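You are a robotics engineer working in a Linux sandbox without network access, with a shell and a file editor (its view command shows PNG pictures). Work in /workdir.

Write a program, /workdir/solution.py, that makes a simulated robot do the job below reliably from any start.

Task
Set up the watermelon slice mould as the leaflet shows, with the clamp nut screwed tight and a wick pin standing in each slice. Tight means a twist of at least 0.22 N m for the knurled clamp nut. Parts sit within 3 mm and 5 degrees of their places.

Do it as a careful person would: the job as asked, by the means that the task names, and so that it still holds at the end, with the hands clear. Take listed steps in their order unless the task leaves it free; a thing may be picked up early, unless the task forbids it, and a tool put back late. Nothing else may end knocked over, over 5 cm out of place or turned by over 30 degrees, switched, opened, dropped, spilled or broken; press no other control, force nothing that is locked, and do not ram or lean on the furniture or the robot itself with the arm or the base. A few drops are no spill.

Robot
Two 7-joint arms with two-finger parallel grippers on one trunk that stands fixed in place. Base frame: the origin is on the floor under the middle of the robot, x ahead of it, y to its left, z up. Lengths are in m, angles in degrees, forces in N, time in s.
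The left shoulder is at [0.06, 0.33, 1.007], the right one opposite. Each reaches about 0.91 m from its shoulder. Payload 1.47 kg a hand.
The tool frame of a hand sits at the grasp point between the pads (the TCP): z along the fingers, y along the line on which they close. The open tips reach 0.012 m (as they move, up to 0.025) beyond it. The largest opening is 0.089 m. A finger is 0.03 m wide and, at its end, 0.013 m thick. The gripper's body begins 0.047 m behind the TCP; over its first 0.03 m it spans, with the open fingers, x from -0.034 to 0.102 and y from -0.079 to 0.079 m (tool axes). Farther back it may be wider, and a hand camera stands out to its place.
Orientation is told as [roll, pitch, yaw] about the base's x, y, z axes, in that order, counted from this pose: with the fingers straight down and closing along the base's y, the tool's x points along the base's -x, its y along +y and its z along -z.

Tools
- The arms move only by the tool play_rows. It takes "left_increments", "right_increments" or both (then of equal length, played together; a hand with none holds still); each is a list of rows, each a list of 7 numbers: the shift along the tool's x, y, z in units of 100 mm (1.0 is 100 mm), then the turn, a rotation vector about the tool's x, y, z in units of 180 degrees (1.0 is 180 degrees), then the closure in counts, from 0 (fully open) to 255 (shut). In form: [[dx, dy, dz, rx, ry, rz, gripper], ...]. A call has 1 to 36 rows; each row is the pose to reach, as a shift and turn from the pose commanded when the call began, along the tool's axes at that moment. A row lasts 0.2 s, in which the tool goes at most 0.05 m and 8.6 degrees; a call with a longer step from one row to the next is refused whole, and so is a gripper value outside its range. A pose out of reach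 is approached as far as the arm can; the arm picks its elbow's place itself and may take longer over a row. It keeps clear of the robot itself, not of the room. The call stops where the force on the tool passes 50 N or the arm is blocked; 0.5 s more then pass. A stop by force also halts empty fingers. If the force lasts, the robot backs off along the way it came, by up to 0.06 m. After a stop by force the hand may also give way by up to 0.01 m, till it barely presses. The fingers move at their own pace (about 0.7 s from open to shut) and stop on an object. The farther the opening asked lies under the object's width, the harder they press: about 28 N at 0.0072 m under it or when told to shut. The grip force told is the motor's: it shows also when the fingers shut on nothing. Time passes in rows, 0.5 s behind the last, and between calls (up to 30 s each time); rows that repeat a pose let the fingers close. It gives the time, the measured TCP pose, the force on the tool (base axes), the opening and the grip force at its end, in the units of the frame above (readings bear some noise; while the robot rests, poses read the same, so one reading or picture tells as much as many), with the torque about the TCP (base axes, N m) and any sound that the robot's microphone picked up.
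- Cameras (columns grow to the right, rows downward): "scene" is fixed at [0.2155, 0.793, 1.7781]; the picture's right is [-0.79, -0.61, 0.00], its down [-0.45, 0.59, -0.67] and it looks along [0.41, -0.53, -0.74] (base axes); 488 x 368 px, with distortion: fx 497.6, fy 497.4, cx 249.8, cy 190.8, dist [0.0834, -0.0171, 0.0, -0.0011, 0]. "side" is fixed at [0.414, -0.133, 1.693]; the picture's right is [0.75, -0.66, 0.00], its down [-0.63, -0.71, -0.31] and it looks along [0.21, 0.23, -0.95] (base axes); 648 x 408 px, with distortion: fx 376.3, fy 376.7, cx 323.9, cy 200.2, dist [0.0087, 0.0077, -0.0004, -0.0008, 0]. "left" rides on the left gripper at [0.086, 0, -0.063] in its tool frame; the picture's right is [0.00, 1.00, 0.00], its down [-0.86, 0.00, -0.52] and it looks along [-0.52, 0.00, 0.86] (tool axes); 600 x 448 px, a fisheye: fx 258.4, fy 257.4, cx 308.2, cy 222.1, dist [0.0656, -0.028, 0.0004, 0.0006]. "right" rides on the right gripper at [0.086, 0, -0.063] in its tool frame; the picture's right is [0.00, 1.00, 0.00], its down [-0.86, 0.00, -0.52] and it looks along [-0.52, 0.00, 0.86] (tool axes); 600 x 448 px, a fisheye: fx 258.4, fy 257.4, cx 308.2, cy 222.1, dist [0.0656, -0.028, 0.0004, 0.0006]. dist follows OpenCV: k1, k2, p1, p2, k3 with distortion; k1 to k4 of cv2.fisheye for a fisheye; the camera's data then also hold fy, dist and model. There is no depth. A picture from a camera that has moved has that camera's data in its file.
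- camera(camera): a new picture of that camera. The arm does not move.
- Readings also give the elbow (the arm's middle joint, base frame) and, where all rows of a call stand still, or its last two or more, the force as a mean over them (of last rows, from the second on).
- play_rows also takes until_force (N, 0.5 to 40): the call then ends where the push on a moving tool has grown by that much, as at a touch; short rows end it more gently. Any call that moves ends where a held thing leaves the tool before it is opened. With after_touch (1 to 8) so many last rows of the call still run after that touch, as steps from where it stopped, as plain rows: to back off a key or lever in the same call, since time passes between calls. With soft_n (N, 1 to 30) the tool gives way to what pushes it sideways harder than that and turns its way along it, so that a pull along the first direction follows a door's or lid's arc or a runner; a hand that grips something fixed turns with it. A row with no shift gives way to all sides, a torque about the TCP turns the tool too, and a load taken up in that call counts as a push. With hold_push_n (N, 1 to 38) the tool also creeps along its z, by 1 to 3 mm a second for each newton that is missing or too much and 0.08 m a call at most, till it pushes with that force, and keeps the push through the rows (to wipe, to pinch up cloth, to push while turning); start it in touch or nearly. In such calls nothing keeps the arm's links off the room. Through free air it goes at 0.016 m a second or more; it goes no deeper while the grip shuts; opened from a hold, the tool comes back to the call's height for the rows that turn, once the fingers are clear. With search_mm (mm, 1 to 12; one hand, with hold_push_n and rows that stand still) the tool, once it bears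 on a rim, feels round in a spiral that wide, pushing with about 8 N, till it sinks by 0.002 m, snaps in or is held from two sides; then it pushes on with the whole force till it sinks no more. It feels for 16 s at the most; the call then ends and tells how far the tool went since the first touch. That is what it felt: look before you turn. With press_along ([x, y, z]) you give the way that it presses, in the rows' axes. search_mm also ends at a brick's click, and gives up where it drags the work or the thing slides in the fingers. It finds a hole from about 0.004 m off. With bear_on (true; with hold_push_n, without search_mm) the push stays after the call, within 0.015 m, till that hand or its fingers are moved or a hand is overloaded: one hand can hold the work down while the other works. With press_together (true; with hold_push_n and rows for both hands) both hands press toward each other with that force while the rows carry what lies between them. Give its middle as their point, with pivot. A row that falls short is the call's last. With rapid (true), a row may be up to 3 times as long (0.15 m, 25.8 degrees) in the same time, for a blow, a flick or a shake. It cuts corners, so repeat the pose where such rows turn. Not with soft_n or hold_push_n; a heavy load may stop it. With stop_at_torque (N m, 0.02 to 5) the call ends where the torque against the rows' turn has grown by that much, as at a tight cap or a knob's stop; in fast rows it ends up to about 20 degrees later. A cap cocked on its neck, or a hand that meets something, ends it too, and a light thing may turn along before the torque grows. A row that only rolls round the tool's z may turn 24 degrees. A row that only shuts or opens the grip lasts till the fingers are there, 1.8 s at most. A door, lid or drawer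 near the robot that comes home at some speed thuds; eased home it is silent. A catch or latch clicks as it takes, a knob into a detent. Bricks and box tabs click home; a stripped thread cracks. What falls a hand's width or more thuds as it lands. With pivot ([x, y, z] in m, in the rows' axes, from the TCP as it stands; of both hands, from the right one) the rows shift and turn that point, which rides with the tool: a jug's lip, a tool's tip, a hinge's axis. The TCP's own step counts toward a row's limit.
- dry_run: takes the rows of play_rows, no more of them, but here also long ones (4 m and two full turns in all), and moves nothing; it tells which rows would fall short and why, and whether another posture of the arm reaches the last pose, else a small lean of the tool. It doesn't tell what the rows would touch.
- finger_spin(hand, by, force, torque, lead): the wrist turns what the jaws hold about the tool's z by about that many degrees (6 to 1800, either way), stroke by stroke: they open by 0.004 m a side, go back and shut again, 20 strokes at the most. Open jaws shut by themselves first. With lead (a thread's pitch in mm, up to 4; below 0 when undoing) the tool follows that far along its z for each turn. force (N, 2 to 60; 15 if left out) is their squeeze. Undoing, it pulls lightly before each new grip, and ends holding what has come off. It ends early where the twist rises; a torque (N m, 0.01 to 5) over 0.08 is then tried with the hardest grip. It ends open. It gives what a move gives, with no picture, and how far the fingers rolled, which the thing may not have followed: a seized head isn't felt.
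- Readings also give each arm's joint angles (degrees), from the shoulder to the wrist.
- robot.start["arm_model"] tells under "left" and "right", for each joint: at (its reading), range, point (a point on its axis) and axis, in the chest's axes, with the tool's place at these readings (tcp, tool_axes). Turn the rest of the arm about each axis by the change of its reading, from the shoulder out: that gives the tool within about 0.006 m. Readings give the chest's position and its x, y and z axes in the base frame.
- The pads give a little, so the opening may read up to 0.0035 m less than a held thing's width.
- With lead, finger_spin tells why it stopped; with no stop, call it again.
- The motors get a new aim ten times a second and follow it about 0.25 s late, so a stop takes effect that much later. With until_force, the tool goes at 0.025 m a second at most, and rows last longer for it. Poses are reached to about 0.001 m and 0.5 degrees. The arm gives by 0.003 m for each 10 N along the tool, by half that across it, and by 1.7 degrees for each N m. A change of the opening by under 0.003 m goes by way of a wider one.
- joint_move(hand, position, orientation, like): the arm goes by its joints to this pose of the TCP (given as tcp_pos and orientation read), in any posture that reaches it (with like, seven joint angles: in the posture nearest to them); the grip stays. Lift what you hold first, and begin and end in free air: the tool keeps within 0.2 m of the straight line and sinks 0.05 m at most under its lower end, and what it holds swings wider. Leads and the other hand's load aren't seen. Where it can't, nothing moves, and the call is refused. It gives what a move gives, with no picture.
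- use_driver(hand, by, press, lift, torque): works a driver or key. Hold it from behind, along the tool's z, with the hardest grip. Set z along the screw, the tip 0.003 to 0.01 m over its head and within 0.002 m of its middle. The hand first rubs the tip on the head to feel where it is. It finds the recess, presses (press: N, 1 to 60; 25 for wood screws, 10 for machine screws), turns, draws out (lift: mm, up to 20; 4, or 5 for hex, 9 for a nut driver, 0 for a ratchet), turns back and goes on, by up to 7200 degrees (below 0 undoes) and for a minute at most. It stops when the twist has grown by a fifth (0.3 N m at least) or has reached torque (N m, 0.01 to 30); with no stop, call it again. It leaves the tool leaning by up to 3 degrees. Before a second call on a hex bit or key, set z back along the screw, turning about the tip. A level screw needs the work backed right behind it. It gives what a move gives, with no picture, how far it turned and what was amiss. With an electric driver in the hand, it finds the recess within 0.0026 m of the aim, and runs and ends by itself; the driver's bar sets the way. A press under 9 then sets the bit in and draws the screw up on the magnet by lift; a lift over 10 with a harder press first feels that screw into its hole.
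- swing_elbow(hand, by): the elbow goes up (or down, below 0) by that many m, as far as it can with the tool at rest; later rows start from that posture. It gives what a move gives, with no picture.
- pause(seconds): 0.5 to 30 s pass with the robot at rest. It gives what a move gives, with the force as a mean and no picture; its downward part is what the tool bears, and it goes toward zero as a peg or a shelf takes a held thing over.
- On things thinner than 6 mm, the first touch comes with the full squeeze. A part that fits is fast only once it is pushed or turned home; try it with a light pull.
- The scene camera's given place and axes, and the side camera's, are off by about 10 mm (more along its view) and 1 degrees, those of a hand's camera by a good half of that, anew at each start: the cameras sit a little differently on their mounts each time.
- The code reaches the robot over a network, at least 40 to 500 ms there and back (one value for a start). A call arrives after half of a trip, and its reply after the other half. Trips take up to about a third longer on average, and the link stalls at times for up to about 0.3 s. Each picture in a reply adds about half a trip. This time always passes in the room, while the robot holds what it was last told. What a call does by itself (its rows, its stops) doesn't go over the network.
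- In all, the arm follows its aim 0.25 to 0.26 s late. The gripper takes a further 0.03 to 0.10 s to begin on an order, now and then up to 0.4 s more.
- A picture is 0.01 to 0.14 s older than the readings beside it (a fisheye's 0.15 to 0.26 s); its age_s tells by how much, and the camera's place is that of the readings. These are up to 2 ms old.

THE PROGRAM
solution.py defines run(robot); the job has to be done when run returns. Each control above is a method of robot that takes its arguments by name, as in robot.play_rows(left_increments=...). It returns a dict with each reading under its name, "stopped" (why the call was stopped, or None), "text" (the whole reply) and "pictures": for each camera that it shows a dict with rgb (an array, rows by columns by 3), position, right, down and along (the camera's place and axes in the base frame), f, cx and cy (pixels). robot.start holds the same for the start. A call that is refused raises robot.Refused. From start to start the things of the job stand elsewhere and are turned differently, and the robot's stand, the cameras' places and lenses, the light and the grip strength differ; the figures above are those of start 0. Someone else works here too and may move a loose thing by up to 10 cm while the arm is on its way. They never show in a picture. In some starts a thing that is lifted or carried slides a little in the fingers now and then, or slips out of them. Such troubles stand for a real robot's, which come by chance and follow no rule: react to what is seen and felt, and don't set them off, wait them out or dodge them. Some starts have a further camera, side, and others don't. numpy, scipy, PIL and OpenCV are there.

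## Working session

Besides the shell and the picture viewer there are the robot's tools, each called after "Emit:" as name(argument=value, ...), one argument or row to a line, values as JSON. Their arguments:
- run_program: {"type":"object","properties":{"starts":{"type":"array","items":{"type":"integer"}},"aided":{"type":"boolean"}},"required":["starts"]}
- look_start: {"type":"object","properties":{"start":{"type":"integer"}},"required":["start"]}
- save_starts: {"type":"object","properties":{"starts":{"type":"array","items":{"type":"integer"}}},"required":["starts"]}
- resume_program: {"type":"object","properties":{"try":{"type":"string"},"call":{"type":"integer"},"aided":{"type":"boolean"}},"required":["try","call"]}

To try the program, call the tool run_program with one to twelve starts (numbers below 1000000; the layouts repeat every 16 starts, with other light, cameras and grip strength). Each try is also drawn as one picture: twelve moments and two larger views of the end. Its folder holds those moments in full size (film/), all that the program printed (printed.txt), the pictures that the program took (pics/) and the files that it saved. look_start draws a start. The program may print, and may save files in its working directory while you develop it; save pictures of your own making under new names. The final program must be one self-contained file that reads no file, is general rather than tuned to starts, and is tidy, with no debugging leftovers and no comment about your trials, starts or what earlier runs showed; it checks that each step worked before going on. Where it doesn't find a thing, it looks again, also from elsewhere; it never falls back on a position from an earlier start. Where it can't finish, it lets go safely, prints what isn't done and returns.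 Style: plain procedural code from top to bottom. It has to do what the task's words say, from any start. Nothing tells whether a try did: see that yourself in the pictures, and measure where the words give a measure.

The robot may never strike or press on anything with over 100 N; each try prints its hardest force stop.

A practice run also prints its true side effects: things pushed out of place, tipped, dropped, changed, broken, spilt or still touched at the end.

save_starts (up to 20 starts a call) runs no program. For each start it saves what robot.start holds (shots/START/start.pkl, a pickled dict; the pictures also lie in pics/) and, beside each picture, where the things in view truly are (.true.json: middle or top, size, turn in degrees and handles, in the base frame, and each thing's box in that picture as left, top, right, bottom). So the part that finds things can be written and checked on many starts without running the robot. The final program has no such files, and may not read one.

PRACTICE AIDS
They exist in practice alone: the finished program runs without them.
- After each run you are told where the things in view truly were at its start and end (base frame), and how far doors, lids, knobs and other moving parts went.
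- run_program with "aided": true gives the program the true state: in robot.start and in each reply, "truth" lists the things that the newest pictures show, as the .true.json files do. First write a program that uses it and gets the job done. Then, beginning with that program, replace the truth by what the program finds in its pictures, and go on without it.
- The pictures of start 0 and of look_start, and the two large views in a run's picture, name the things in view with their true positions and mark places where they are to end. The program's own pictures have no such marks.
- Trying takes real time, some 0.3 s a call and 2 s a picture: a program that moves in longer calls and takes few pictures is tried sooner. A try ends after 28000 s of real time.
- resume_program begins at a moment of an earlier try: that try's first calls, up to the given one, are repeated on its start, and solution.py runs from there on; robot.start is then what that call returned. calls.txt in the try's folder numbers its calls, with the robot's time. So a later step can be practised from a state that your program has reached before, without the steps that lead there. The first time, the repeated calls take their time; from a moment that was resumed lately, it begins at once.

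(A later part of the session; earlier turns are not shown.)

```bash
cd /workdir; cat src/5_job.py
```

```text
# ---------------------------------------------------------------- finding things

SEARCH_VIEWS = [(-8, -115), (0, 0), (-8, 115)]
END_FOR_END = pose_at(0.032 * UP, [180, 0, 0])


def nearer_hand(place):
    return min(SIDE, key=lambda hand: length(place - shoulder(hand)))


def survey():
    """Find the pan and calibrate the cameras on it. Returns the pictures taken."""
    rows = {}
    for hand in SIDE:
        AIM[hand], OPENING[hand] = FRAME[hand], WIDEST
        inward = np.clip(AIM[hand][1, 3], -0.3, 0.36) - AIM[hand][1, 3]
        rows[hand + "_increments"] = [row_to(hand, shifted(AIM[hand], [0, y, 0])) for y in np.linspace(0, inward, 9)]
    call("play_rows", **rows)
    for x, z in ((0.58, 0.98), (0.52, 1.03), (0.62, 1.02)):
        for hand in ("right", "left"):
            swing(hand, tool_at([x, 0.02 + 0.19 * SIDE[hand], z], [0, 32, 180 - 15 * SIDE[hand]]))
        call("pause", seconds=0.5)
        shots = [look(hand) for hand in SIDE]
        rough = search_rim(shots, np.array([0.7, 0.03, 0.79]), 0.25, np.arange(-0.08, 0.081, 0.008), 0.003)[1]
        dbg("rough", rough)  #dev
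        FRAME["pan"] = pose_at(rough - RIM_HEIGHT * UP)
        views = [view(hand, rough, *how) for hand in ("right", "left") for how in CALIBRATION_VIEWS]
        if calibrate(views, rough):
            FRAME["board"] = FRAME["pan"]
            FRAME["board"] = fit(views, BOARD, FRAME["pan"], STANDING)
            dbg("calibrated", FRAME["pan"][:3, 3], FRAME["board"][:3, 3], heading(FRAME["board"][:, 0]))  #dev
            return shots + views
    raise Setback("the pan was not found")


def look_round(place, distance):
    """Pictures of a place from three sides, taken with the hand clear of the wall and the leaflet."""
    hand, obstacles, shots = nearer_hand(place), obstacles_of(None), []
    for tilt, spin in SEARCH_VIEWS:
        pose = view_pose(hand, place, tilt, spin, distance)
        while clearance(obstacles, apply(pose, hand_pieces(0, WIDEST))) < 0.012:
            pose = shifted(pose, 0.03 * (apply(FRAME["board"], (-0.05, 0, 0.25)) - pose[:3, 3]))
        travel(hand, drawn_in(hand, pose))
        shots.append(look(hand))
    return shots


def settle(part, shots, pose):
    """Note a pose that was found. A part that stands on its end, or lies on its face, is set quite level."""
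    kind = part["kind"]
    floor = ground(height_map(part), middle_of(kind, pose))
    if kind == "core" and pose[:3, 2] @ (UP if abs(pose[2, 2]) > 0.9 else part["pose"][:3, 2]) < 0:
        pose = pose @ END_FOR_END
    if kind in ("core", "nut") and lean(pose) < 20 and abs(pose[2, 3] - floor) < 0.006:
        pose = fit(shots, part, pose_at([*pose[:2, 3], floor]), STANDING)
    if kind == "divider" and abs(pose[2, 1]) > 0.996 and abs(middle_of(kind, pose)[2] - floor) < 0.0035:
        pose = pose_at([*pose[:2, 3], floor + 0.001], [0, 90, heading(pose[:, 2])]) @ pose_at(angles=[0, 0, 90])
        pose = fit(shots, part, pose, STANDING, about=pose_at(middle_of(kind, pose)))
    note_pose(part, "room", pose)
    dbgpart("found", part)  #dev


def find(part, shots=None):
    """Search for a part: in the pictures given, round the place where it was last, then all over the board."""
    spots = [middle_of(part["kind"], part["pose"])] + [apply(FRAME["board"], (0.03, y, 0)) for y in (0, 0.25, -0.25)]
    for spot in spots:
        wide = shots or look_round(np.r_[spot[:2], FRAME["board"][2, 3]], 0.28)
        for place in sightings(wide, part):
            close = shots or look_round(place, 0.17)
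            pose, quality = (search_pin if part["kind"] == "pin" else search_pose)(close, part, place)
            dbg("search", part["kind"], place, quality)  #dev
            if quality > 0.5:
                return settle(part, close, pose)
        shots = None
    raise Setback(f"the {part['kind']} was not found")


def mislay(part):
    note_pose(part, "room", pose_of(part))
    part["on"] = None


def lose(part, reason):
    mislay(part)
    raise Setback(f"the {part['kind']} {reason}")


def support(shots, part, pose):
    """By how many points the visible outline of a part speaks for a pose, rather than against it."""
    counts, shares = matches(shots, part, pose).T
    dbg("  match", counts, shares)  #dev
    return counts @ (2 * shares - 1)


def update(part, shot, pose):
    """The pose of a part that is about to be taken, as a new picture shows it."""
    if part["on"] == "room":
        pose = fit([shot], part, pose, STANDING, about=pose_at(middle_of(part["kind"], pose)))
        if part["kind"] == "core" and lean(pose) < 5:
            pose = fit_core_face([shot], pose)
        seen = pose
    else:
        seen = fit([shot], part, pose, SLOTTED)
    if support([shot], part, seen) < -6:
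        lose(part, "is not where it was")
    note_pose(part, part["on"], pose)
    dbgpart("update", part, seen)  #dev
    return pose


def upside_down(core, shot):
    """Whether the core stands on its top. Once it has been turned over, its two ends are compared."""
    shine = bevel_shine(shot, pose_of(core))
    dbg("  shine", shine)  #dev
    if shine > core["shine"]:
        return False
    core.update(shine=0.9 * shine, pose=core["pose"] @ END_FOR_END)
    return True


# ---------------------------------------------------------------- moving a part

ENTRY = {"core": 0.028, "divider": 0.032, "nut": 0.0035, "pin": 0.01}   # how far over its seat a part meets the opening
ATTEMPTS = 16
NUDGES = [(0, 0), (1, 0), (0, 1), (-1, 0), (0, -1), (1, 1), (-1, 1), (-1, -1), (1, -1), (2, 0), (0, 2), (-2, 0), (0, -2)]


def backed_off(tool, distance):
    """The pose drawn back upward, in the plane of the pads."""
    way = UP - tool[2, 1] * tool[:3, 1]
    return shifted(tool, distance * way / length(way))


def holds_something(hand):
    return NOW[hand + "_grip_width"] > OPENING[hand] + 0.001


def close_on(part, plan, pose):
    """Feel down to the grasp and shut the fingers. Tells whether they hold the part."""
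    hand, hold, tool = plan["hand"], plan["hold"], pose @ plan["grasp"]
    if not move(hand, backed_off(tool, 0.008), until_force=8):
        move(hand, tool, step=0.003, rest=1, until_force=6)
    dbghand("at", hand)  #dev
    if (FRAME[hand] - tool)[2, 3] > 0.004:
        return False
    if hold["press"]:
        move(hand, backed_off(AIM[hand], -hold["press"]), rest=1)
        dbghand("pressed", hand)  #dev
    move(hand, opening=hold["shut"])
    dbghand("shut", hand)  #dev
    if not (holds_something(hand) and -0.004 < NOW[hand + "_grip_width"] - hold["width"] < 0.002):
        return False
    note_pose(part, hand, pose)
    part["pose"][1, 3] = inverse(plan["grasp"])[1, 3]
    return True


def take(part, plan):
    """Close the fingers on a part and lift it. Tells whether the plan still held."""
    hand, grasp, pose = plan["hand"], plan["grasp"], plan["start"]
    travel(hand, backed_off(pose @ grasp, 0.06), plan["hold"]["coming"])
    for closer in (True, False) if part["on"] == "room" else (False,):
        shot = look(hand)
        pose = update(part, shot, pose)
        change = inverse(plan["start"]) @ pose
        if length(change[:3, 3]) > 0.003 or abs(heading(change[:, 0])) > 8:
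            return False
        if closer and move(hand, backed_off(pose @ grasp, 0.03), rest=2, until_force=8):
            lose(part, "is in the way of the fingers")
    if part["kind"] == "core" and "seat" in plan and upside_down(part, shot):
        return False
    if not close_on(part, plan, pose):
        lose(part, "is not between the fingers")
    move(hand, shifted(AIM[hand], 0.021 * UP), step=0.007)
    dbgpart("lifted", part)  #dev
    return True


def drag(part):
    """Rest the finger tips on a part that cannot be grasped where it lies, and draw it away from there."""
    hand, touch, stroke = plan_drag(part)
    dbg("SHOVE", hand, angles_of(touch).round(), stroke)  #dev
    travel(hand, shifted(touch, 0.025 * UP), 0)
    mislay(part)
    move(hand, shifted(touch, -0.002 * UP), step=0.003, until_force=4)
    move(hand, shifted(AIM[hand], -0.002 * UP))
    move(hand, shifted(AIM[hand], stroke), step=0.004, until_force=6)
    move(hand, shifted(AIM[hand], 0.03 * UP), step=0.006)


def hand_over(part, giving, taking):
    giver, taker = giving["hand"], taking["hand"]
    go(giver, taking["start"] @ inverse(part["pose"]), height=carrying_height(part["kind"]))
    dbgpart("offered", part)  #dev
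    go(taker, backed_off(pose_of(part) @ taking["grasp"], 0.05), taking["hold"]["coming"])
    if not close_on(part, taking, pose_of(part)):
        move(taker, backed_off(AIM[taker], 0.05), opening=taking["hold"]["coming"], step=0.01)
        raise Setback(f"the {part['kind']} was not handed over")
    move(giver, opening=giving["hold"]["going"])
    move(giver, AIM[giver] @ pose_at(-0.06 * UP), step=0.02)
    park(giver)
    dbgpart("handed", part)  #dev


def lower(hand, goal, entry):
    """Go down till the part meets something, slowest at the opening. Returns the height left over the goal."""
    heights = [AIM[hand][2, 3] - goal[2, 3]]
    while heights[-1] > -0.004:
        heights.append(heights[-1] - (0.002 if -0.003 < heights[-1] - entry < 0.006 else 0.004))
    move(hand, *[shifted(goal, height * UP) for height in heights[1:]], rest=2, until_force=6)
    dbghand("down %.1f" % (1000 * (FRAME[hand] - goal)[2, 3]), hand)  #dev
    return (FRAME[hand] - goal)[2, 3]


def feel_in(hand, goal, entry):
    """Feel for the opening and lower the part into it. Tells whether it went in.

    A part that has slid in the fingers meets everything early. One that gives way in them sinks bit by bit.
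    """
    ahead, drop = level(heading(goal[:, 1]) + 90), min(0.007, 0.45 * entry)
    height, misses = entry + 0.016, [entry, entry]
    for x, y in NUDGES + NUDGES[:5]:
        aim, before = shifted(goal, 0.0015 * (x * ahead + y * np.cross(UP, ahead))), sorted(misses)[-2]
        clear = shifted(AIM[hand], (goal[2, 3] + max(height, before) + 0.005 - AIM[hand][2, 3]) * UP)
        move(hand, clear, shifted(aim, (clear - goal)[2, 3] * UP))
        height = lower(hand, aim, entry)
        if height < before - drop:
            break
        misses.append(height)
        dbg("!! blocked")  #dev
    if height > misses[-1] - drop / 2 and height > 0.0015:
        return False
    while 0.0015 < height < before - 0.001:
        aim = shifted(aim, (FRAME[hand] - aim)[:3, 3] * [1, 1, 0])
        before, height = height, lower(hand, aim, entry)
    return True


def let_go(plan):
    """Take any pull off a part, open the fingers and draw back."""
    hand = plan["hand"]
    pull = -NOW[hand + "_contact_force"][2]
    if pull > 0.8:
        move(hand, shifted(AIM[hand], -0.001 * min(4, pull + 0.5) * UP), rest=1)
        dbghand("eased", hand)  #dev
    move(hand, opening=plan["hold"]["going"])
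    move(hand, backed_off(AIM[hand], 0.055), step=0.025, rest=2)


def put_in(part, plan):
    """Carry a part to its seat, feel it in and let go."""
    hand, kind = plan["hand"], part["kind"]
    seat = inverse(FRAME["pan"]) @ plan["end"]
    go(hand, shifted(plan["end"] @ inverse(part["pose"]), (ENTRY[kind] + 0.026) * UP), height=carrying_height(kind))
    track_pan(look(hand))
    dbgpan()  #dev
    dbgpart("hover", part)  #dev
    if not feel_in(hand, FRAME["pan"] @ seat @ inverse(part["pose"]), ENTRY[kind]):
        raise Setback(f"the {kind} does not go in")
    dbgpart("in", part)  #dev
    part.update(on="pan", pose=seat)
    let_go(plan)


def spare_place(part, plan):
    """Where a held part can be set down: on the mat, turned as at either end of its way, or else where it was."""
    poses = [turned(pose, yaw * UP, np.zeros(3)) for pose in (plan["start"], plan["end"]) if pose is not None
             for yaw in range(0, 360, 30)]
    spare = plan_move(part, [(plan["hold"], plan["grasp"], 0)], None, resting_places(part, poses), [plan["hand"]])
    return spare["end"] if spare else plan["start"]


def put_down(part, plan, place):
    hand, goal = plan["hand"], place @ inverse(part["pose"])
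    go(hand, shifted(goal, 0.025 * UP), height=carrying_height(part["kind"]))
    lower(hand, goal, 0)
    mislay(part)
    let_go(plan)


def in_seat(part, shots):
    """Whether the pictures show a part in its seat."""
    seat = FRAME["pan"] @ part["pose"]
    if part["kind"] == "pin":
        return any(pose is not None and lean(pose) < 10 for pose in (fit_pin(shot, seat) for shot in shots))
    pose = fit(shots, part, seat, SEATED)
    dbgpart("seated", part, pose)  #dev
    dbg("  off", (pose - seat)[:3, 3] * 1000, lean(pose))  #dev
    return support(shots, part, pose) > 6 and length((pose - seat)[:3, 3]) < 0.003 and lean(pose) < 5


def check_seat(part, hand):
    """Make sure of a part that has been put in: from where the hand is, and in doubt from all round."""
    shot = look(hand)
    track_pan(shot)
    if not (in_seat(part, [shot]) or in_seat(part, look_round(middle_of(part["kind"], pose_of(part)), 0.17))):
        lose(part, "is not in its seat")


def carry_out(part, plan):
    """Move a part as planned. Tells whether that has brought it into its seat."""
    try:
        if not take(part, plan):
            return False
        if "then" in plan:
            hand_over(part, plan, plan["then"])
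            plan = plan["then"]
        if "seat" in plan:
            put_in(part, plan)
            check_seat(part, plan["hand"])
        else:
            put_down(part, plan, spare_place(part, plan) if plan["end"] is None else plan["end"])
        return "seat" in plan
    except Setback as setback:
        print("Trying again:", setback)
        dbgtrouble(part)  #dev
        withdraw(part, plan.get("then", plan) if part["on"] == OTHER[plan["hand"]] else plan)
        return False


def withdraw(part, plan):
    """After a setback: set down what is still held, and bring the hand up."""
    hand = plan["hand"]
    part["failed"].append((hand, plan["grasp"]))
    if part["on"] == hand and holds_something(hand):
        try:
            move(hand, raised(AIM[hand], carrying_height(part["kind"])), step=0.01)
            return put_down(part, plan, spare_place(part, plan))
        except Setback as setback:
            print("Not set down:", setback)
    if part["on"] == hand:
        mislay(part)
    move(hand, opening=plan["hold"]["coming"])
    move(hand, raised(AIM[hand], 0.13))


def install(part):
    """Bring a part to its seat, however often it has to be found and taken again."""
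    for _ in range(ATTEMPTS):
        if part["on"] is None:
            find(part)
        seat = FRAME["pan"] @ part["seat"]
        if part["kind"] == "nut" and length((pose_of(part) - seat)[:3, 3] * [1, 1, 0.4]) < 0.005:
            return note_pose(part, "pan", seat)     # it may have caught the thread, and must not be pulled
        plan = choose_plan(part)
        dbgplan(part, plan)  #dev
        if plan is None:
            drag(part)
        elif carry_out(part, plan):
            return
    raise Setback(f"a {part['kind']} could not be put in its place")


# ---------------------------------------------------------------- the clamp nut

PITCH = 0.00125
STROKE = 210
TWIST = 0.33


def roll(hand, by, sink=0.0, **stops):
    """Turn the tool about its own axis. Returns how far it turned."""
    start, shares = AIM[hand], np.linspace(0, 1, math.ceil(abs(by) / (6 if stops else 22)) + 1)[1:]
    closure, wrist = row_to(hand, start)[6], NOW[hand + "_joint angles"][6]
    rows = [[0, 0, float(10 * sink * share), 0, 0, float(by / 180 * share), closure] for share in shares]
    reply = call("play_rows", **{hand + "_increments": rows}, **stops)
    AIM[hand] = start @ pose_at(sink * UP, [0, 0, by])
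    if reply["stopped"]:
        lose_aim()
        if "asked" not in reply["stopped"]:
            raise Setback(reply["stopped"])
        return min(by - 1, abs(NOW[hand + "_joint angles"][6] - wrist))
    return by


def tighten(nut):
    """Run the nut down stroke by stroke, then twist it while bearing on the pan. Tells whether it is tight."""
    knob = apply(pose_of(nut), 0.049 * UP)
    hand = nearer_hand(knob)
    grip = tool_at(knob, [0, 0, bearing(hand, knob) + 180 + STROKE / 2])
    above, near, grip = (within_reach(hand, shifted(grip, z * UP), knob, 0.646) for z in (0.04, 0.012, 0))
    travel(hand, above, 0.044)
    move(hand, near, step=0.02)
    move(hand, grip, step=0.004, rest=1)
    for _ in range(14):
        move(hand, opening=0)
        by = roll(hand, STROKE, PITCH * STROKE / 360, stop_at_torque=0.12)
        dbghand("stroke %d" % by, hand)  #dev
        move(hand, opening=0.042)
        roll(hand, -max(by, 1))
        if by < STROKE:
            break
    idle = NOW[hand + "_moment"][2]
    move(hand, opening=0)
    move(hand, shifted(AIM[hand], -0.005 * UP), rest=3)
    twist = 0
    for _ in range(20):
        roll(hand, 1.5)
        twist = abs(NOW[hand + "_moment"][2] - idle)
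        dbghand("twist %.2f" % twist, hand)  #dev
        if twist > TWIST:
            break
    move(hand, shifted(AIM[hand], 0.005 * UP), opening=0.044)
    move(hand, above, rest=2)
    nut["pose"] = pose_at(RIM_HEIGHT * UP)
    check_seat(nut, hand)
    dbgpan()  #dev
    return twist > TWIST


def fasten(nut):
    for _ in range(3):
        try:
            if tighten(nut):
                return
        except Setback as setback:
            print("Trying again:", setback)
            for hand in SIDE:
                move(hand, opening=0.044)
                move(hand, raised(AIM[hand], 0.15))
            mislay(nut)
            install(nut)
    raise Setback("the nut does not get tight")


# ---------------------------------------------------------------- the wick pins

def pin_offsets(pins):
    """How far the top of each pin stands off the axis of its hole; None for a pin that is not seen."""
    middle = apply(FRAME["pan"], 0.065 * UP)
    offsets = [None] * len(pins)
    for spin in (0, 50, -50):
        shot = view(nearer_hand(middle), middle, 0, spin, 0.15)
        track_pan(shot)
        for i, pin in enumerate(pins):
            pose = fit_pin(shot, pose_of(pin)) if offsets[i] is None else None
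            if pose is not None:
                offsets[i] = (apply(pose, 0.06 * UP) - apply(pose_of(pin), 0.06 * UP)) * [1, 1, 0]
        if all(offset is not None for offset in offsets):
            break
    return offsets


def right_pin(pin, offset):
    """Rest the finger tips on the head of a pin and draw it upright, till its shaft bears on the far side of the hole."""
    hand, touch = plan_touch(pin, apply(pose_of(pin), 0.06 * UP) + offset)
    stroke = -offset * (1 + 0.0021 / length(offset))
    park(OTHER[hand])
    go(hand, shifted(touch, 0.006 * UP), 0, height=0.115, rest=1)
    way = [(0, 4), (0, 2), (0, 1), (0, -1.8), (0, -1.8), (0.33, -1.8), (0.67, -1.8), *[(1, -1.8)] * 3,
           (1, -0.9), (1, 0.5), (1, 3), (1, 8)]
    move(hand, *[shifted(touch, share * stroke + height / 1000 * UP) for share, height in way])


def stand_pins_up(pins):
    """The pins are loose in their holes. Right the one that leans most, till all stand within about four degrees."""
    for attempt in range(60):
        offsets = pin_offsets(pins)
        dbgpins(offsets)  #dev
        missing = [pin for pin, offset in zip(pins, offsets) if offset is None]
        for pin in missing:
            mislay(pin)
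            install(pin)
        if not missing:
            pin, offset = max(zip(pins, offsets), key=lambda pair: length(pair[1]))
            if length(offset) < min(0.0039, 0.0034 + 0.00002 * attempt):
                return
            right_pin(pin, offset)
    raise Setback("not all pins stand upright")


# ---------------------------------------------------------------- the job

def run(robot):
    robot = dbgwrap(robot)  #dev
    ROBOT["link"], FRAME["room"] = robot, np.eye(4)
    read(robot.start)
    PARTS[:] = [dict(kind=kind, seat=seat, failed=[], on="board" if kind in STORES else None,
                     pose=STORES[kind][i] if kind in STORES else np.eye(4))
                for kind in SEATS for i, seat in enumerate(SEATS[kind])]
    core, dividers, nut, pins = PARTS[0], PARTS[1:7], PARTS[7], PARTS[8:]
    core["shine"] = 0.065
    undone = ["seating the core", "slotting the dividers", "tightening the nut", "standing the wick pins"]
    try:
        shots = survey()
        find(core, shots)
        find(nut, shots)
        install(core)
        undone.pop(0)
        for divider in dividers:
            install(divider)
        undone.pop(0)
        install(nut)
        fasten(nut)
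        undone.pop(0)
        for pin in pins:
            install(pin)
        stand_pins_up(pins)
        print("The mould is set up.")
    except Setback as setback:
        print(f"Stopped, since {setback}. Not done: {', '.join(undone)}.")
    for hand in SIDE if "pan" in FRAME else ():
        try:
            park(hand)
        except Setback as setback:
            print(f"The {hand} hand is not parked: {setback}")
    dbgend()  #dev
```

```bash
cd /workdir; cat dev/dbg.py; cat dev/ed.py; cat build.py; cat dev/sum.sh; cat dev/p2.py; cat dev/x4.py; ls dev; ls runs | tail -30; df -h . | tail -1
```

```text
# ================================================================ dev only
import pickle, time, traceback
np.set_printoptions(precision=4, suppress=True, linewidth=200)
LOG = []; DEV = {"truth": []}
say = print
def print(*a):
    with open("dbg.txt", "a") as f: say(*a, file=f)
def restore(robot, blob):
    import base64
    ROBOT["link"] = Proxy(robot)
    for into, what in zip((MOUNT, BALANCE, GLARE, FRAME, PARTS, AIM, OPENING, ADRIFT), pickle.loads(base64.b64decode(blob))):
        into.extend(what) if isinstance(into, list) else into.update(what)
    if "left_tcp_pos" in robot.start: read(robot.start)
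    else: call("pause", seconds=0.5)
class Proxy:
    def __init__(s, r): s.r = r; s.Refused = r.Refused; s.start = r.start; LOG.append(("start", dict(r.start)))
    def __getattr__(s, name):
        def f(**kw):
            state = pickle.dumps((MOUNT, BALANCE, GLARE, FRAME, PARTS, AIM, OPENING, ADRIFT))
            r = getattr(s.r, name)(**kw)
            if "truth" in r: DEV["truth"] = r["truth"]
            d = dict(r, state=state, args=kw)
            if name == "camera":
                print("  [pic %d %s]" % (sum(t.startswith("snap") for t, _ in LOG), kw["camera"]))
            LOG.append((("snap " if name == "camera" else "") + name, d))
            t = [l for l in r["text"].split("\n") if not l.startswith(("left_", "right_", "time", "chest", "left joints", "right joints", "stops so far"))]
            if t and name != "camera" and not (len(t) == 1 and "as was asked" in t[0]): print("  ## call", len(LOG) - 1, " | ".join(t)[:300])
            return r
        return f
def dbgwrap(robot): return Proxy(robot)
def dbg(*a): print(*a)
def dbghand(tag, h):
    print("  ", tag, "c%d t%.0f" % (len(LOG) - 1, NOW["time"]), "err", ((FRAME[h] - AIM[h])[:3, 3] * 1000).round(1), "F", NOW[h + "_contact_force"], "Mz", NOW[h + "_moment"][2], "w", NOW[h + "_grip_width"])
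HEIGHTS = {"core": 0.032, "divider": 0.048, "nut": 0.038, "pin": 0.06}
def true_of(kind, c):
    T = [t for t in DEV["truth"] if kind in t["name"].split()]
    return min(T, key=lambda t: length(np.array(t["centre"]) - c)) if T else None
def dbgpart(tag, part, pose=None):
    pose = pose_of(part) if pose is None else pose; c = apply(pose, HEIGHTS[part["kind"]] / 2 * UP); t = true_of(part["kind"], c)
    s = SYMMETRY[part["kind"]]
    if t: print("  ", tag, part["kind"], "true-est", ((np.array(t["centre"]) - c) * 1000).round(1), "dyaw %.1f" % ((t["yaw"] - heading(pose[:, 0]) + s / 2) % s - s / 2), "tilt", t["tilt"], "est %.1f" % lean(pose))
    else: print("  ", tag, part["kind"], c, "lean %.1f" % lean(pose))
def dbgpan():
    T = [t for t in DEV["truth"] if "pan" in t["name"].split()]
    print("   pan", FRAME["pan"][:3, 3], "%.2f" % heading(FRAME["pan"][:, 0]), [(t["centre"], t["yaw"]) for t in T])
def dbgplan(part, p):
    head = "PLAN %s %d c%d t%.0f" % (part["kind"], [q is part for q in PARTS].index(True), len(LOG) - 1, NOW.get("time", 0))
    if p is None: print(head, "NONE", pose_of(part)[:3].round(3).tolist())
    while p:
        h = p["hand"]; g = apply(inverse(p["grasp"]), p["hold"]["frame"][:3, 3])
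        print(head, h, "seat" if "seat" in p else "over" if "then" in p else "mat", "hold", (p["hold"]["frame"][:3, 3] * 1000).round(), *[angles_of(p[k] @ p["grasp"]).round() if p[k] is not None else "-" for k in ("start", "end")], (g[[0, 2]] * 1000).round(), p["start"][:3, 3].round(3), "lean %.0f" % lean(p["start"]), "" if "seat" in p or p["end"] is None else (p["end"][:3, 3].round(3), round(lean(p["end"]))))
        p = p.get("then"); head = "   then"
def dbgtrouble(part):
    ROBOT["link"].camera(camera="scene")
    print("!! TROUBLE c%d t%.0f" % (len(LOG) - 1, NOW["time"]), [((apply(inverse(FRAME["board"]), np.array(t["centre"])) * 1000).round().astype(int).tolist(), t["yaw"], t["tilt"]) for t in DEV["truth"] if part["kind"] in t["name"].split() and (t["tilt"] > 9 or part["kind"] in ("core", "nut"))])
def dbgpins(offs):
    row = ['.'] * 6
    for x in DEV["truth"]:
        if 'pin' in x['name'].split():
            d = apply(inverse(FRAME["pan"]), np.array(x['centre']))
            if np.hypot(*d[:2]) < 0.06: row[int(np.argmin([length(d[:2] - p[:2, 3]) for p in SEATS["pin"]]))] = str(x['tilt'])
    print("OFFS t%.0f" % NOW["time"], *["%.1f" % (1000 * length(o)) if o is not None else "none" for o in offs], "|", *row)
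def dbgend(): print("END t%.0f" % NOW["time"])
run0 = run
def run(robot):
    try:
        if "RESUME" in globals(): restore(robot, RESUME); resumed()
        else: run0(robot)
    except Exception: print("!! CRASH", traceback.format_exc())
    finally: pickle.dump(LOG, open("log.pkl", "wb"))
def sub(f,a,b,c=1):
    f={'1':'src/1_motion.py','2':'src/2_camera.py','3':'src/3_things.py','4':'src/4_planner.py','5':'src/5_job.py'}.get(f,f)
    s=open(f).read(); assert s.count(a)>=1,(f,a); open(f,'w').write(s.replace(a,b) if c==0 else s.replace(a,b,c))
def cut(f,a,b,new):
    f={'1':'src/1_motion.py','2':'src/2_camera.py','3':'src/3_things.py','4':'src/4_planner.py','5':'src/5_job.py'}.get(f,f)
    s=open(f).read(); i=s.index(a); j=s.index(b,i+1) if b else len(s); open(f,'w').write(s[:i]+new+s[j:])
import glob,sys
s="\n".join(open(f).read() for f in sorted(glob.glob('src/[0-9]_*.py')))
if 'final' in sys.argv: s="".join(l for l in s.splitlines(True) if not l.rstrip().endswith('#dev'))
else:
    s+=open('dev/dbg.py').read()
    for a in sys.argv[1:]: s+=open(a).read()
open('solution.py','w').write(s); compile(s,'solution.py','exec'); print(len(s.splitlines()),'lines')
#!/bin/bash
# compact story of a run folder
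grep -E "^(DROP|RESULT|PLAN|Trying|Not|!! [TC]|END|SHOVE)" $1/dbg.txt | grep -v "^PLAN.*seat hold.*lean 0 $" | grep -v "Trying again: dropped" | grep -v "RESULT ok .* 0$" | sed -E 's/; the commanded pose is now the measured one//; s/\(array\(//; s/  +/ /g; s/\[ /[/g' | cut -c1-${2:-150}
exec(open('dev/o2.py').read())
LOG=[0]
src=open('dev/dbg.py').read(); exec(src[src.index('def dbgplan'):src.index('def dbgtrouble')])
LAY={0:((0.685,0.08),(0.609,0.356),(0.842,-0.103)),1:((0.635,0.03),(0.64,0.418),(0.539,-0.13)),2:((0.685,-0.02),(0.673,0.364),(0.853,0.194)),3:((0.635,0.08),(0.551,0.327),(0.808,0.281)),4:((0.635,0.08),(0.722,0.264),(0.836,0.206)),5:((0.635,0.03),(0.798,0.27),(0.561,0.151)),6:((0.635,0.03),(0.799,0.214),(0.733,0.254)),7:((0.635,0.08),(0.582,0.354),(0.731,-0.192)),8:((0.635,0.08),(0.721,0.256),(0.777,-0.167)),9:((0.635,0.08),(0.556,0.34),(0.70,-0.223)),10:((0.635,-0.07),(0.753,-0.024),(0.54,-0.319)),11:((0.735,0.08),(0.677,0.305),(0.859,0.178)),12:((0.635,0.08),(0.778,-0.062),(0.535,-0.186)),13:((0.635,0.13),(0.578,0.256),(0.784,-0.084)),14:((0.635,0.13),(0.725,0.426),(0.695,-0.138)),15:((0.685,0.13),(0.807,-0.064),(0.686,-0.192))}
def scene(k,done=0):
    pan,core,nut=LAY[k]; FRAME.update(pan=pose_at([*pan,0.739]),board=pose_at([*pan,0.739]),room=np.eye(4))
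    PARTS[:] = [dict(kind=kind, seat=seat, failed=[], on="board" if kind in STORES else "room", pose=STORES[kind][i] if kind in STORES else pose_at([*(core if kind=='core' else nut),0.739],[0,0,17])) for kind in SEATS for i, seat in enumerate(SEATS[kind])]
    for p in PARTS[:done]: seat_it(p)
def seat_it(p): p.update(on='pan',pose=p['seat'] if p['kind']!='nut' else pose_at(0.047*UP))

# ---- deliberate drops
put_in0=put_in; CHANCE=dict(core=0.7,nut=0.7,divider=0.5,pin=0.5); TRIED=set()
def put_in(part,plan):
    rng=DEV["rng"]; hand,kind=plan["hand"],part["kind"]
    if id(part) not in TRIED:
        TRIED.add(id(part))
        if rng.random()<CHANCE[kind]:
            end=shifted(plan["end"]@inverse(part["pose"]),(ENTRY[kind]+0.022)*UP); h=carrying_height(kind); poses=[AIM[hand]]
            for w in (drawn_in(hand,raised(AIM[hand],h)),drawn_in(hand,raised(end,h)),end): poses+=steps_between(hand,poses[-1],w,0.04)
            n=int(rng.integers(1,len(poses))); rows=[row_to(hand,p) for p in poses[1:n+1]]; OPENING[hand]=plan["hold"]["coming"]+0.006
            rest=(poses[n+1:]+poses[-1:]*2)[:2]; rest=[raised(p,poses[n][2,3]-FRAME["pan"][2,3]) for p in rest]
            call("play_rows",**{hand+"_increments":rows+[row_to(hand,p) for p in rest]}); lose_aim(); call("pause",seconds=1.0)
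            print("DROP",kind,n,len(poses)); raise Setback("dropped")
    put_in0(part,plan)
def run0(robot):
    robot = dbgwrap(robot)
    ROBOT["link"], FRAME["room"] = robot, np.eye(4)
    read(robot.start); DEV["rng"]=np.random.default_rng(int(abs(NOW["left_elbow"][0]*1e4+NOW["right_elbow"][1]*1e5)))
    PARTS[:] = [dict(kind=kind, seat=seat, failed=[], on="board" if kind in STORES else None,
                     pose=STORES[kind][i] if kind in STORES else np.eye(4))
                for kind in SEATS for i, seat in enumerate(SEATS[kind])]
    shots = survey()
    for part in PARTS:
        if part["on"] is None: find(part, shots)
    for part in PARTS:
        try: install(part); print("RESULT ok",part["kind"],len(part["failed"]))
        except Setback as e:
            print("RESULT FAIL",part["kind"],e); dbgtrouble(part)
            if part["kind"]=="core" or any(holds_something(h) for h in SIDE): break
    for h in SIDE: park(h)
base0.py
base1.py
blk.py
c1.py
c2.py
c3.py
c4.py
c5.py
c6.py
calls.py
dbg.py
e1.py
e10.py
e11.py
e2.py
e3.py
e4.py
e5.py
e6.py
e7.py
e8.py
e9.py
ed.py
err.py
h1.py
h2.py
j1.py
m1.py
mkres.py
o1.py
o2.py
off.py
p1.py
p2.py
p3.py
p4.py
q1.py
q10.py
q2.py
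q3.py
q4.py
q5.py
q6.py
q7.py
q8.py
q9.py
res.py
s1.py
s2.py
slides.py
sum.sh
t1.py
t2.py
up.py
v1.py
x1.py
x2.py
x3.py
x4.py
x5.py
x6.py
027_start427
027_start431
027_start434
027_start450
028_start500
028_start501
028_start502
028_start503
028_start504
028_start505
028_start506
028_start507
028_start508
028_start509
028_start510
028_start511
029_start512
029_start513
029_start514
029_start515
029_start516
029_start517
029_start518
029_start519
029_start520
029_start521
029_start522
029_start523
030_start0
031_start0
/dev/vda        252G  2.8G   79G   4% /
```

```bash
cd /workdir; ls runs/029_start513 runs/029_start512 start0/pics; cat runs/029_start512/dbg.txt | cut -c1-170 | head -60
```

```text
runs/029_start512:
calls.txt
dbg.txt
film.png
printed.txt
solution.py

runs/029_start513:
calls.txt
dbg.txt
film.png
printed.txt
solution.py

start0/pics:
000_left.json
000_left.png
000_right.json
000_right.png
000_scene.json
000_scene.png
000_side.json
000_side.png
  [pic 0 left]
  [pic 1 right]
rough [0.688 0.072 0.79 ]
  [pic 2 right]
  [pic 3 right]
  [pic 4 right]
  [pic 5 right]
  [pic 6 right]
  ## call 18 right hand out of reach, approached as far as the arm can: row 1
  elbow [1.7, 59.2, 27.3, 56.4, 17.1, 63.0, -126.2] [ 0.4 -1.3  0.4]
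  [pic 7 left]
  [pic 8 left]
  [pic 9 left]
  [pic 10 left]
  [pic 11 left]
calibrated [0.685  0.08   0.7387] [0.6851 0.0802 0.7387] -0.0017288261589345623
search core [0.6133 0.3541 0.7566] 0.8826291079812206
   found core true-est [-0.  -1.   0.3] dyaw -13.6 tilt 0 est 0.0
search nut [ 0.8399 -0.0992  0.7579] 0.8808700662633246
   found nut true-est [ 0.  -0.1  0.3] dyaw -1.5 tilt 0 est 0.0
PLAN core 0 c29 t63 left seat hold [ 0.  0. 23.] [   0.   10. -173.] [  0.  10. 150.] [ 0. 15.] [0.609 0.357 0.739] lean 0 
  ## call 30 left hand out of reach, approached as far as the arm can: row 1
  elbow [54.4, 57.9, -28.4, 55.4, -11.4, 75.6, 115.9] [-0.  -0.1 -0.4]
  [pic 12 left]
  match [136.] [0.5662]
   update core true-est [-0.8 -0.2  0.3] dyaw -0.2 tilt 0 est 0.0
PLAN core 0 c32 t99 left seat hold [ 0.  0. 23.] [  0.  10. 173.] [  0.  10. 150.] [ 0. 15.] [0.61  0.356 0.739] lean 0 
  [pic 13 left]
  match [135.] [0.6]
   update core true-est [-1.1 -0.2  0.3] dyaw 0.3 tilt 0 est 0.0
  [pic 14 left]
  match [166.] [0.5964]
   update core true-est [-1.4  0.3  0.3] dyaw 0.1 tilt 0 est 0.0
  shine 0.17998365
   at c39 t108 err [ 0.4  1.  -0.3] F [0.5, 0.1, -0.4] Mz -0.03 w 0.054
   shut c40 t109 err [ 0.4  0.9 -0.2] F [0.3, 0.3, 0.0] Mz 0.02 w 0.034
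   lifted core true-est [-2.   0.4 -0.4] dyaw 0.1 tilt 0 est 0.0
  [pic 15 left]
   pan [0.6849 0.0803 0.7387] -0.12 [([0.685, 0.08, 0.768], -90.0)]
   hover core true-est [-1.   0.9 -0. ] dyaw -0.2 tilt 0 est 0.2
   down 0.2 c45 t119 err [ 1.1 -0.8  0. ] F [0.2, 0.3, 0.0] Mz -0.01 w 0.034
   in core true-est [-1.1  0.5  0.1] dyaw 0.3 tilt 0 est 0.4
  [pic 16 left]
   seated core true-est [ 0.1 -0.4  0.8] dyaw 0.3 tilt 0 est 1.2
  off [-0.4084  0.5357 -0.5168] 1.2141983505503429
  match [138.] [0.8986]
PLAN divider 1 c48 t122 left seat hold [ 0.  0. 36.] [  0.  10. 180.] [ 0. 10. 90.] [ 0. 15.] [0.705 0.205 0.739] lean 0 
  [pic 17 left]
  match [137.] [0.9051]
   update divider true-est [-0.3  0.3  0.3] dyaw 0.1 tilt 0 est 1.0
   at c53 t130 err [ 0.1 -0.7 -0.1] F [0.2, -0.5, 0.3] Mz 0.0 w 0.0183
   shut c54 t131 err [ 0.1 -0.7  0. ] F [-0.6, -0.2, 0.4] Mz -0.02 w 0.0022
   lifted divider true-est [-0.6  0.1 -0.1] dyaw 0.0 tilt 0 est 0.0
  [pic 18 left]
   pan [0.6852 0.0799 0.7387] -0.12 [([0.685, 0.08, 0.768], -90.0)]
   hover divider true-est [0.  0.4 0.2] dyaw -0.6 tilt 0 est 0.4
   down 0.1 c59 t142 err [ 0.6 -0.4  0. ] F [-0.6, 0.2, 0.7] Mz -0.03 w 0.0022
   in divider true-est [0.1 0.  0.2] dyaw -0.6 tilt 0 est 0.4
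  [pic 19 left]
   seated divider true-est [ 0.6 -0.5  1.2] dyaw -0.6 tilt 0 est 0.0
```

View /workdir/runs/029_start512/film.png

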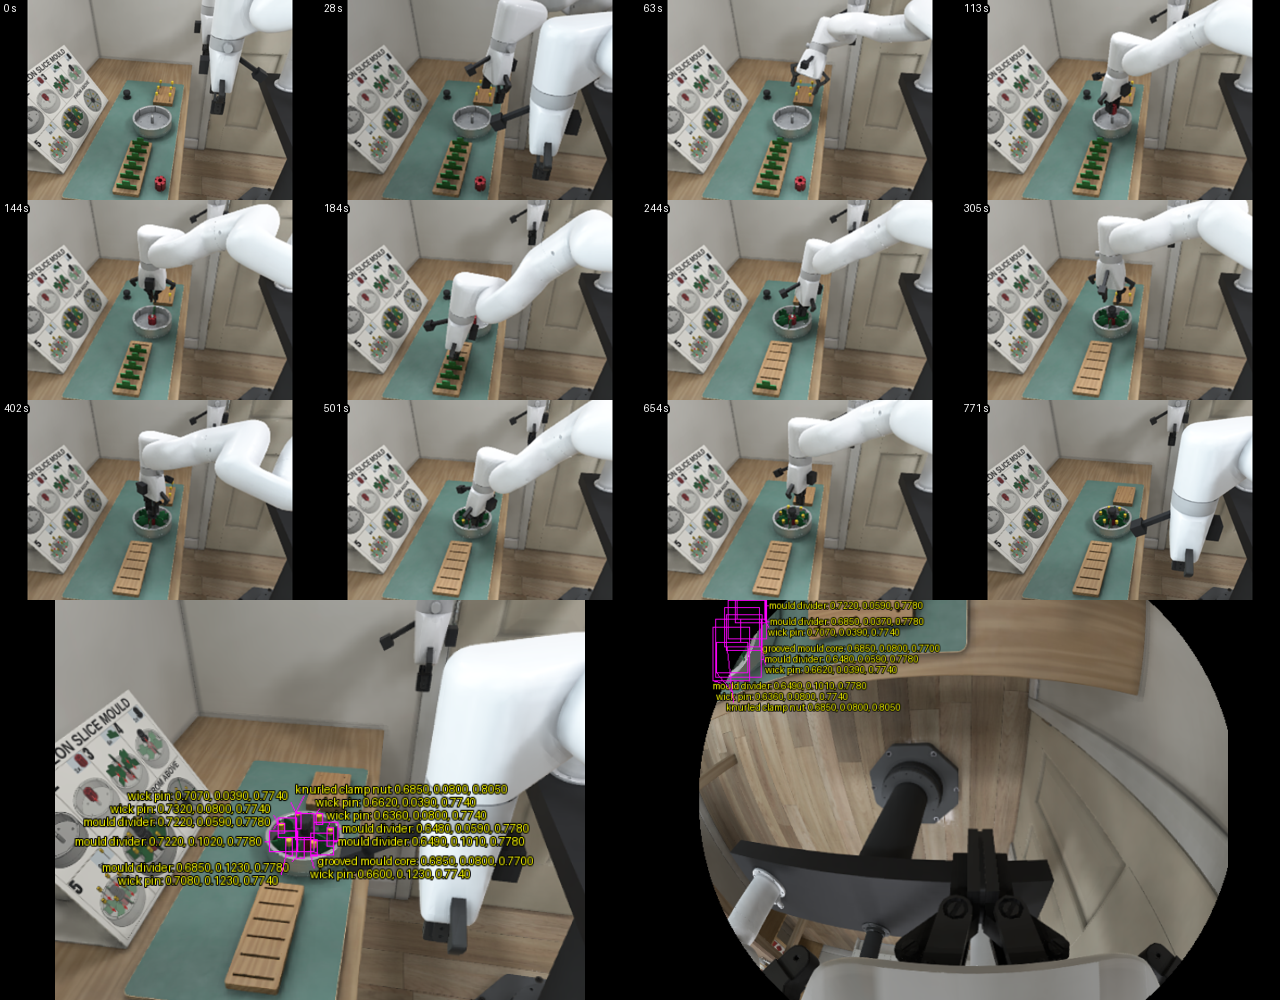

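```bash
cd /workdir; cat runs/029_start512/dbg.txt | cut -c1-170 | sed -n '/PLAN nut/,$p' | grep -v "^  \[pic" | head -75; cat dev/o2.py
```

```text
PLAN nut 7 c138 t270 right seat hold [ 0.  0. 30.] [   0.   30. -160.] [   0.   30. -150.] [-0. 17.] [ 0.842 -0.103  0.739] lean 0 
  match [123.] [0.9756]
   update nut true-est [-0.6 -0.3  0.3] dyaw -2.8 tilt 0 est 0.0
  match [144.] [0.9028]
   update nut true-est [-0.6  0.   0.3] dyaw 2.4 tilt 0 est 0.0
   at c145 t284 err [-0.2  0.9  1.7] F [0.1, -0.2, -0.5] Mz -0.01 w 0.05
   shut c146 t285 err [-0.2  1.   1.9] F [-0.4, 0.1, -0.2] Mz -0.01 w 0.0322
   lifted nut true-est [-0.6  0.6  0.6] dyaw 2.4 tilt 0 est 0.0
   pan [0.6843 0.0808 0.7387] -0.00 [([0.685, 0.08, 0.768], -90.0)]
   hover nut true-est [-0.6 -0.1 -0.1] dyaw 2.0 tilt 0 est 0.1
   down -0.6 c151 t294 err [ 1.4 -0.3  0. ] F [-0.4, -1.3, 0.0] Mz -0.04 w 0.0322
   in nut true-est [-0.7 -0.4  0.2] dyaw 2.1 tilt 0 est 0.2
   seated nut true-est [-0.4 -0.6 -0.2] dyaw 2.0 tilt 0 est 1.7
  off [-0.1309  0.0206 -0.2345] 1.696426012607884
  match [127.] [0.8819]
   off aim c156 t304 err [-0.1 -4.1  0.9] F [-0.8, 0.2, 0.2] Mz 0.01 w 0.044
   stroke 210 c161 t316 err [-0.3 -0.5  0. ] F [0.9, -2.5, 0.3] Mz 0.03 w 0.0321
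   stroke 210 c165 t328 err [-0.4 -0.2 -0.3] F [1.4, -1.5, -0.1] Mz -0.04 w 0.0319
   stroke 210 c169 t340 err [ 0.1 -0.1  0.8] F [-0.4, -0.1, 2.5] Mz 0.01 w 0.0317
   stroke 210 c173 t353 err [-0.  -0.1  1. ] F [-1.3, 0.3, 1.4] Mz 0.01 w 0.0317
   stroke 210 c177 t365 err [-0.3 -0.2  0. ] F [-2.7, 1.1, 1.2] Mz 0.0 w 0.0322
   stroke 210 c181 t378 err [ 0.2  0.2 -0.2] F [0.2, 0.4, -0.5] Mz -0.03 w 0.0318
   stroke 210 c185 t390 err [0.2 0.  0.4] F [0.9, -0.3, 0.8] Mz 0.05 w 0.032
   stroke 210 c189 t402 err [-0.2  0.2  0.3] F [0.2, -0.7, 1.9] Mz -0.03 w 0.0319
   stroke 210 c193 t414 err [-0.3 -0.6 -0.1] F [-3.5, 0.3, -0.7] Mz 0.0 w 0.0314
   stroke 210 c197 t427 err [-0.   0.2  0.7] F [-0.1, 0.3, 2.5] Mz -0.06 w 0.032
  ## call 201 stopped in row 8 (left hand): the torque grew by the amount asked; the commanded pose is now the measured one
   stroke 33 c201 t433 err [0. 0. 0.] F [-0.4, -0.1, 0.1] Mz -0.11 w 0.032
   twist 0.15 c206 t438 err [ 0.2 -0.3  4.6] F [-2.7, 1.2, 7.6] Mz 0.16 w 0.0319
   twist 0.17 c207 t439 err [ 0.2 -0.3  4.6] F [-3.4, 1.0, 7.3] Mz 0.18 w 0.0319
   twist 0.19 c208 t440 err [ 0.2 -0.4  4.6] F [-6.1, 1.9, 8.3] Mz 0.2 w 0.0319
   twist 0.22 c209 t441 err [ 0.2 -0.5  4.6] F [-5.7, 1.1, 7.9] Mz 0.23 w 0.0319
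   twist 0.24 c210 t442 err [ 0.3 -0.5  4.4] F [-5.6, 1.2, 7.4] Mz 0.25 w 0.0317
   twist 0.24 c211 t442 err [ 0.1 -0.4  4.3] F [-4.6, -0.1, 6.7] Mz 0.25 w 0.0317
   twist 0.30 c212 t443 err [ 0.1 -0.5  4.3] F [-4.4, 0.8, 7.7] Mz 0.31 w 0.0317
   twist 0.29 c213 t444 err [ 0.1 -0.5  4.3] F [-3.5, 0.1, 5.9] Mz 0.3 w 0.0317
   twist 0.30 c214 t445 err [ 0.1 -0.3  4.2] F [-2.3, -1.0, 5.6] Mz 0.31 w 0.0317
   twist 0.26 c215 t446 err [ 0.  -0.6  4.1] F [-2.8, 0.7, 7.0] Mz 0.27 w 0.0317
   twist 0.37 c216 t446 err [-0.1 -0.8  4.1] F [-4.1, 0.5, 5.7] Mz 0.38 w 0.0317
   seated nut true-est [-0.3 -1.   0.8] dyaw -1.9 tilt 0 est 4.4
  off [-0.1273 -0.9993 -0.4122] 4.435219239388536
  match [161.] [0.8012]
   pan [0.6852 0.0805 0.7387] -0.09 [([0.685, 0.08, 0.768], -90.0)]
PLAN pin 8 c219 t450 left seat hold [ 0.  0. 55.] [  0.  15. 150.] [ 0. 15. 90.] [ 4. 19.] [ 0.695 -0.08   0.739] lean 0 
  match [48.] [1.]
   update pin true-est [-0.  -0.2  0.3] dyaw 0.0 tilt 4 est 2.8
   at c225 t464 err [1.1 0.3 0.5] F [0.6, -0.6, 0.1] Mz -0.01 w 0.0275
   shut c226 t465 err [1.  0.2 0.2] F [0.0, -0.2, 0.1] Mz 0.01 w 0.0122
   lifted pin true-est [-1.2  1.  -0. ] dyaw 0.0 tilt 4 est 0.0
   pan [0.6849 0.0801 0.7387] -0.07 [([0.685, 0.08, 0.768], -90.0)]
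   hover pin true-est [-0.4  1.7  0.8] dyaw 0.1 tilt 4 est 0.1
   down -0.3 c231 t475 err [0.4 0.5 0. ] F [0.1, -0.4, 0.8] Mz -0.01 w 0.0122
   in pin true-est [-0.5  1.1  0.6] dyaw 0.2 tilt 4 est 0.3
PLAN pin 9 c234 t478 left seat hold [ 0.  0. 55.] [  0.  10. 150.] [  0.  10. 150.] [ 4. 19.] [ 0.635 -0.08   0.739] lean 0 
  ## call 235 left hand out of reach, approached as far as the arm can: row 1
  elbow [-5.5, 47.8, 28.8, 70.4, -7.2, 61.6, -72.8] [0.8 0.8 0.3]
  match [48.] [1.]
   update pin true-est [-0.7 -0.1  0.3] dyaw 0.0 tilt 2 est 2.2
   at c239 t489 err [0.9 0.8 1. ] F [0.0, 0.5, -0.7] Mz 0.02 w 0.0278
   shut c240 t490 err [0.9 0.8 1.1] F [0.0, -0.1, 0.0] Mz 0.01 w 0.0119
   lifted pin true-est [ 0.  -0.4 -0.1] dyaw -0.1 tilt 1 est 0.0
   pan [0.6847 0.0803 0.7387] -0.18 [([0.685, 0.08, 0.768], -90.0)]
   hover pin true-est [-0.2  0.   0.3] dyaw 0.0 tilt 1 est 0.0
   down -0.5 c245 t500 err [ 2.  -0.5  0. ] F [0.4, -0.6, 1.3] Mz 0.02 w 0.0119
   in pin true-est [-1.   0.7  0.8] dyaw 0.0 tilt 2 est 0.3
PLAN pin 10 c248 t502 right seat hold [ 0.  0. 55.] [   0.   25. -165.] [   0.   25. -150.] [-8. 19.] [ 0.695 -0.135  0.739] lean 0 
  match [39.] [1.]
   update pin true-est [-0.2 -0.2  0.3] dyaw 0.0 tilt 3 est 2.0
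   at c255 t517 err [-0.5 -0.8  0.1] F [0.1, 0.8, 0.1] Mz 0.01 w 0.0278
   shut c256 t518 err [-0.5 -0.7  0.2] F [-0.4, -0.1, 0.0] Mz 0.03 w 0.0117
   lifted pin true-est [0.2 0.1 0.1] dyaw 0.0 tilt 1 est 0.0
   pan [0.6847 0.0801 0.7387] -0.17 [([0.685, 0.08, 0.768], -90.0)]
   hover pin true-est [0.1 0.1 0.1] dyaw 0.1 tilt 1 est 0.1
   down -0.1 c261 t527 err [0.7 1.  0. ] F [-0.7, 0.6, 0.1] Mz 0.02 w 0.0117
   in pin true-est [-0.6  0.1  0.4] dyaw 0.1 tilt 2 est 0.2
import glob,pickle,time,sys
for f in sorted(glob.glob('src/[0-9]_*.py')): exec(open(f).read())
np.set_printoptions(precision=4,suppress=True,linewidth=200)
def shots(path):
    L=pickle.load(open(path,'rb')); last={}; out=[]
    for n,(tag,r) in enumerate(L):
        last.update(r)
        if tag.startswith('snap'):
            for c,p in r['pictures'].items():
                if c in SIDE:
                    s=dict(p,hand=c,tool=tool_at(last[c+'_tcp_pos'],last[c+'_orientation']),rgb=p['rgb'].astype(np.float32),tag=tag,truth=last.get('truth'),n=n,w=last[c+'_grip_width'],
                           tools={h:tool_at(last[h+'_tcp_pos'],last[h+'_orientation']) for h in SIDE},time=last['time'],state=r.get('state'))
                    out.append(s)
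    return out
def ready(V):
    for s in V: s['clear']=clear_view(s,s['w'])
    return V
def save(name,L,cols):
    H=max(i.shape[0] for i in L);W=max(i.shape[1] for i in L)
    L=[cv2.copyMakeBorder(np.clip(i if i.ndim==3 else np.dstack([i]*3),0,255).astype(np.uint8),0,H-i.shape[0]+2,0,W-i.shape[1]+2,0) for i in L]
    while len(L)%cols: L.append(L[0]*0)
    cv2.imwrite(name,np.vstack([np.hstack(L[i:i+cols]) for i in range(0,len(L),cols)])[...,::-1])
def crop(s,c,half,z=3,img=None):
    u,v=project(s,np.array(c)).round().astype(int); im=s['rgb'] if img is None else img
    M=np.float32([[z,0,-(u-half)*z],[0,z,-(v-half)*z]])
    return np.clip(cv2.warpAffine(im,M,(2*half*z,2*half*z),flags=cv2.INTER_CUBIC),0,255).astype(np.uint8),lambda uv:(uv-[u-half,v-half])*z
def dots(im,uv,col,r=1):
    for u,v in np.reshape(uv,(-1,2)): cv2.circle(im,(int(round(u*16)),int(round(v*16))),int(r*16),col,-1,cv2.LINE_AA,4)
def truths(s,name): return [t for t in s['truth'] if name in t['name']]
def reset():
    for h in SIDE: MOUNT[h]=np.zeros(6); BALANCE[h]=np.ones(3)
    GLARE['rim']=0.
def tpose(t): return pose_at([*t['centre'][:2],t['foot_top_z'][0]],[0,0,t['yaw']])
def setup(k):
    C=pickle.load(open('v/cal.pkl','rb'))[k]; MOUNT.update(C[0]); BALANCE.update(C[1]); GLARE.update(C[2])
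    FRAME.update(pan=C[3],board=C[3],room=np.eye(4)); PARTS[:]=[dict(kind=kd,on='board',pose=p) for kd in STORES for p in STORES[kd]]
def overlay(s,part,pose,half=50,z=4):
    im,f=crop(s,middle_of(part['kind'],pose),half,z); P,N,e=outline_edges(s,part['kind'],pose,height_map(part),look_alikes(s,part),3)
    uv=project(s,P); ok=np.isfinite(e); dots(im,f(uv[ok]),(255,255,0),1); dots(im,f(uv[~ok]),(0,0,255),1); dots(im,f(uv[ok]+N[ok]*e[ok,None]),(255,0,255),1); return im
def load_state(blob):
    for into,what in zip((MOUNT,BALANCE,GLARE,FRAME,PARTS,AIM,OPENING),pickle.loads(blob)):
        if isinstance(into,list): into[:]=what
        else: into.update(what)
```

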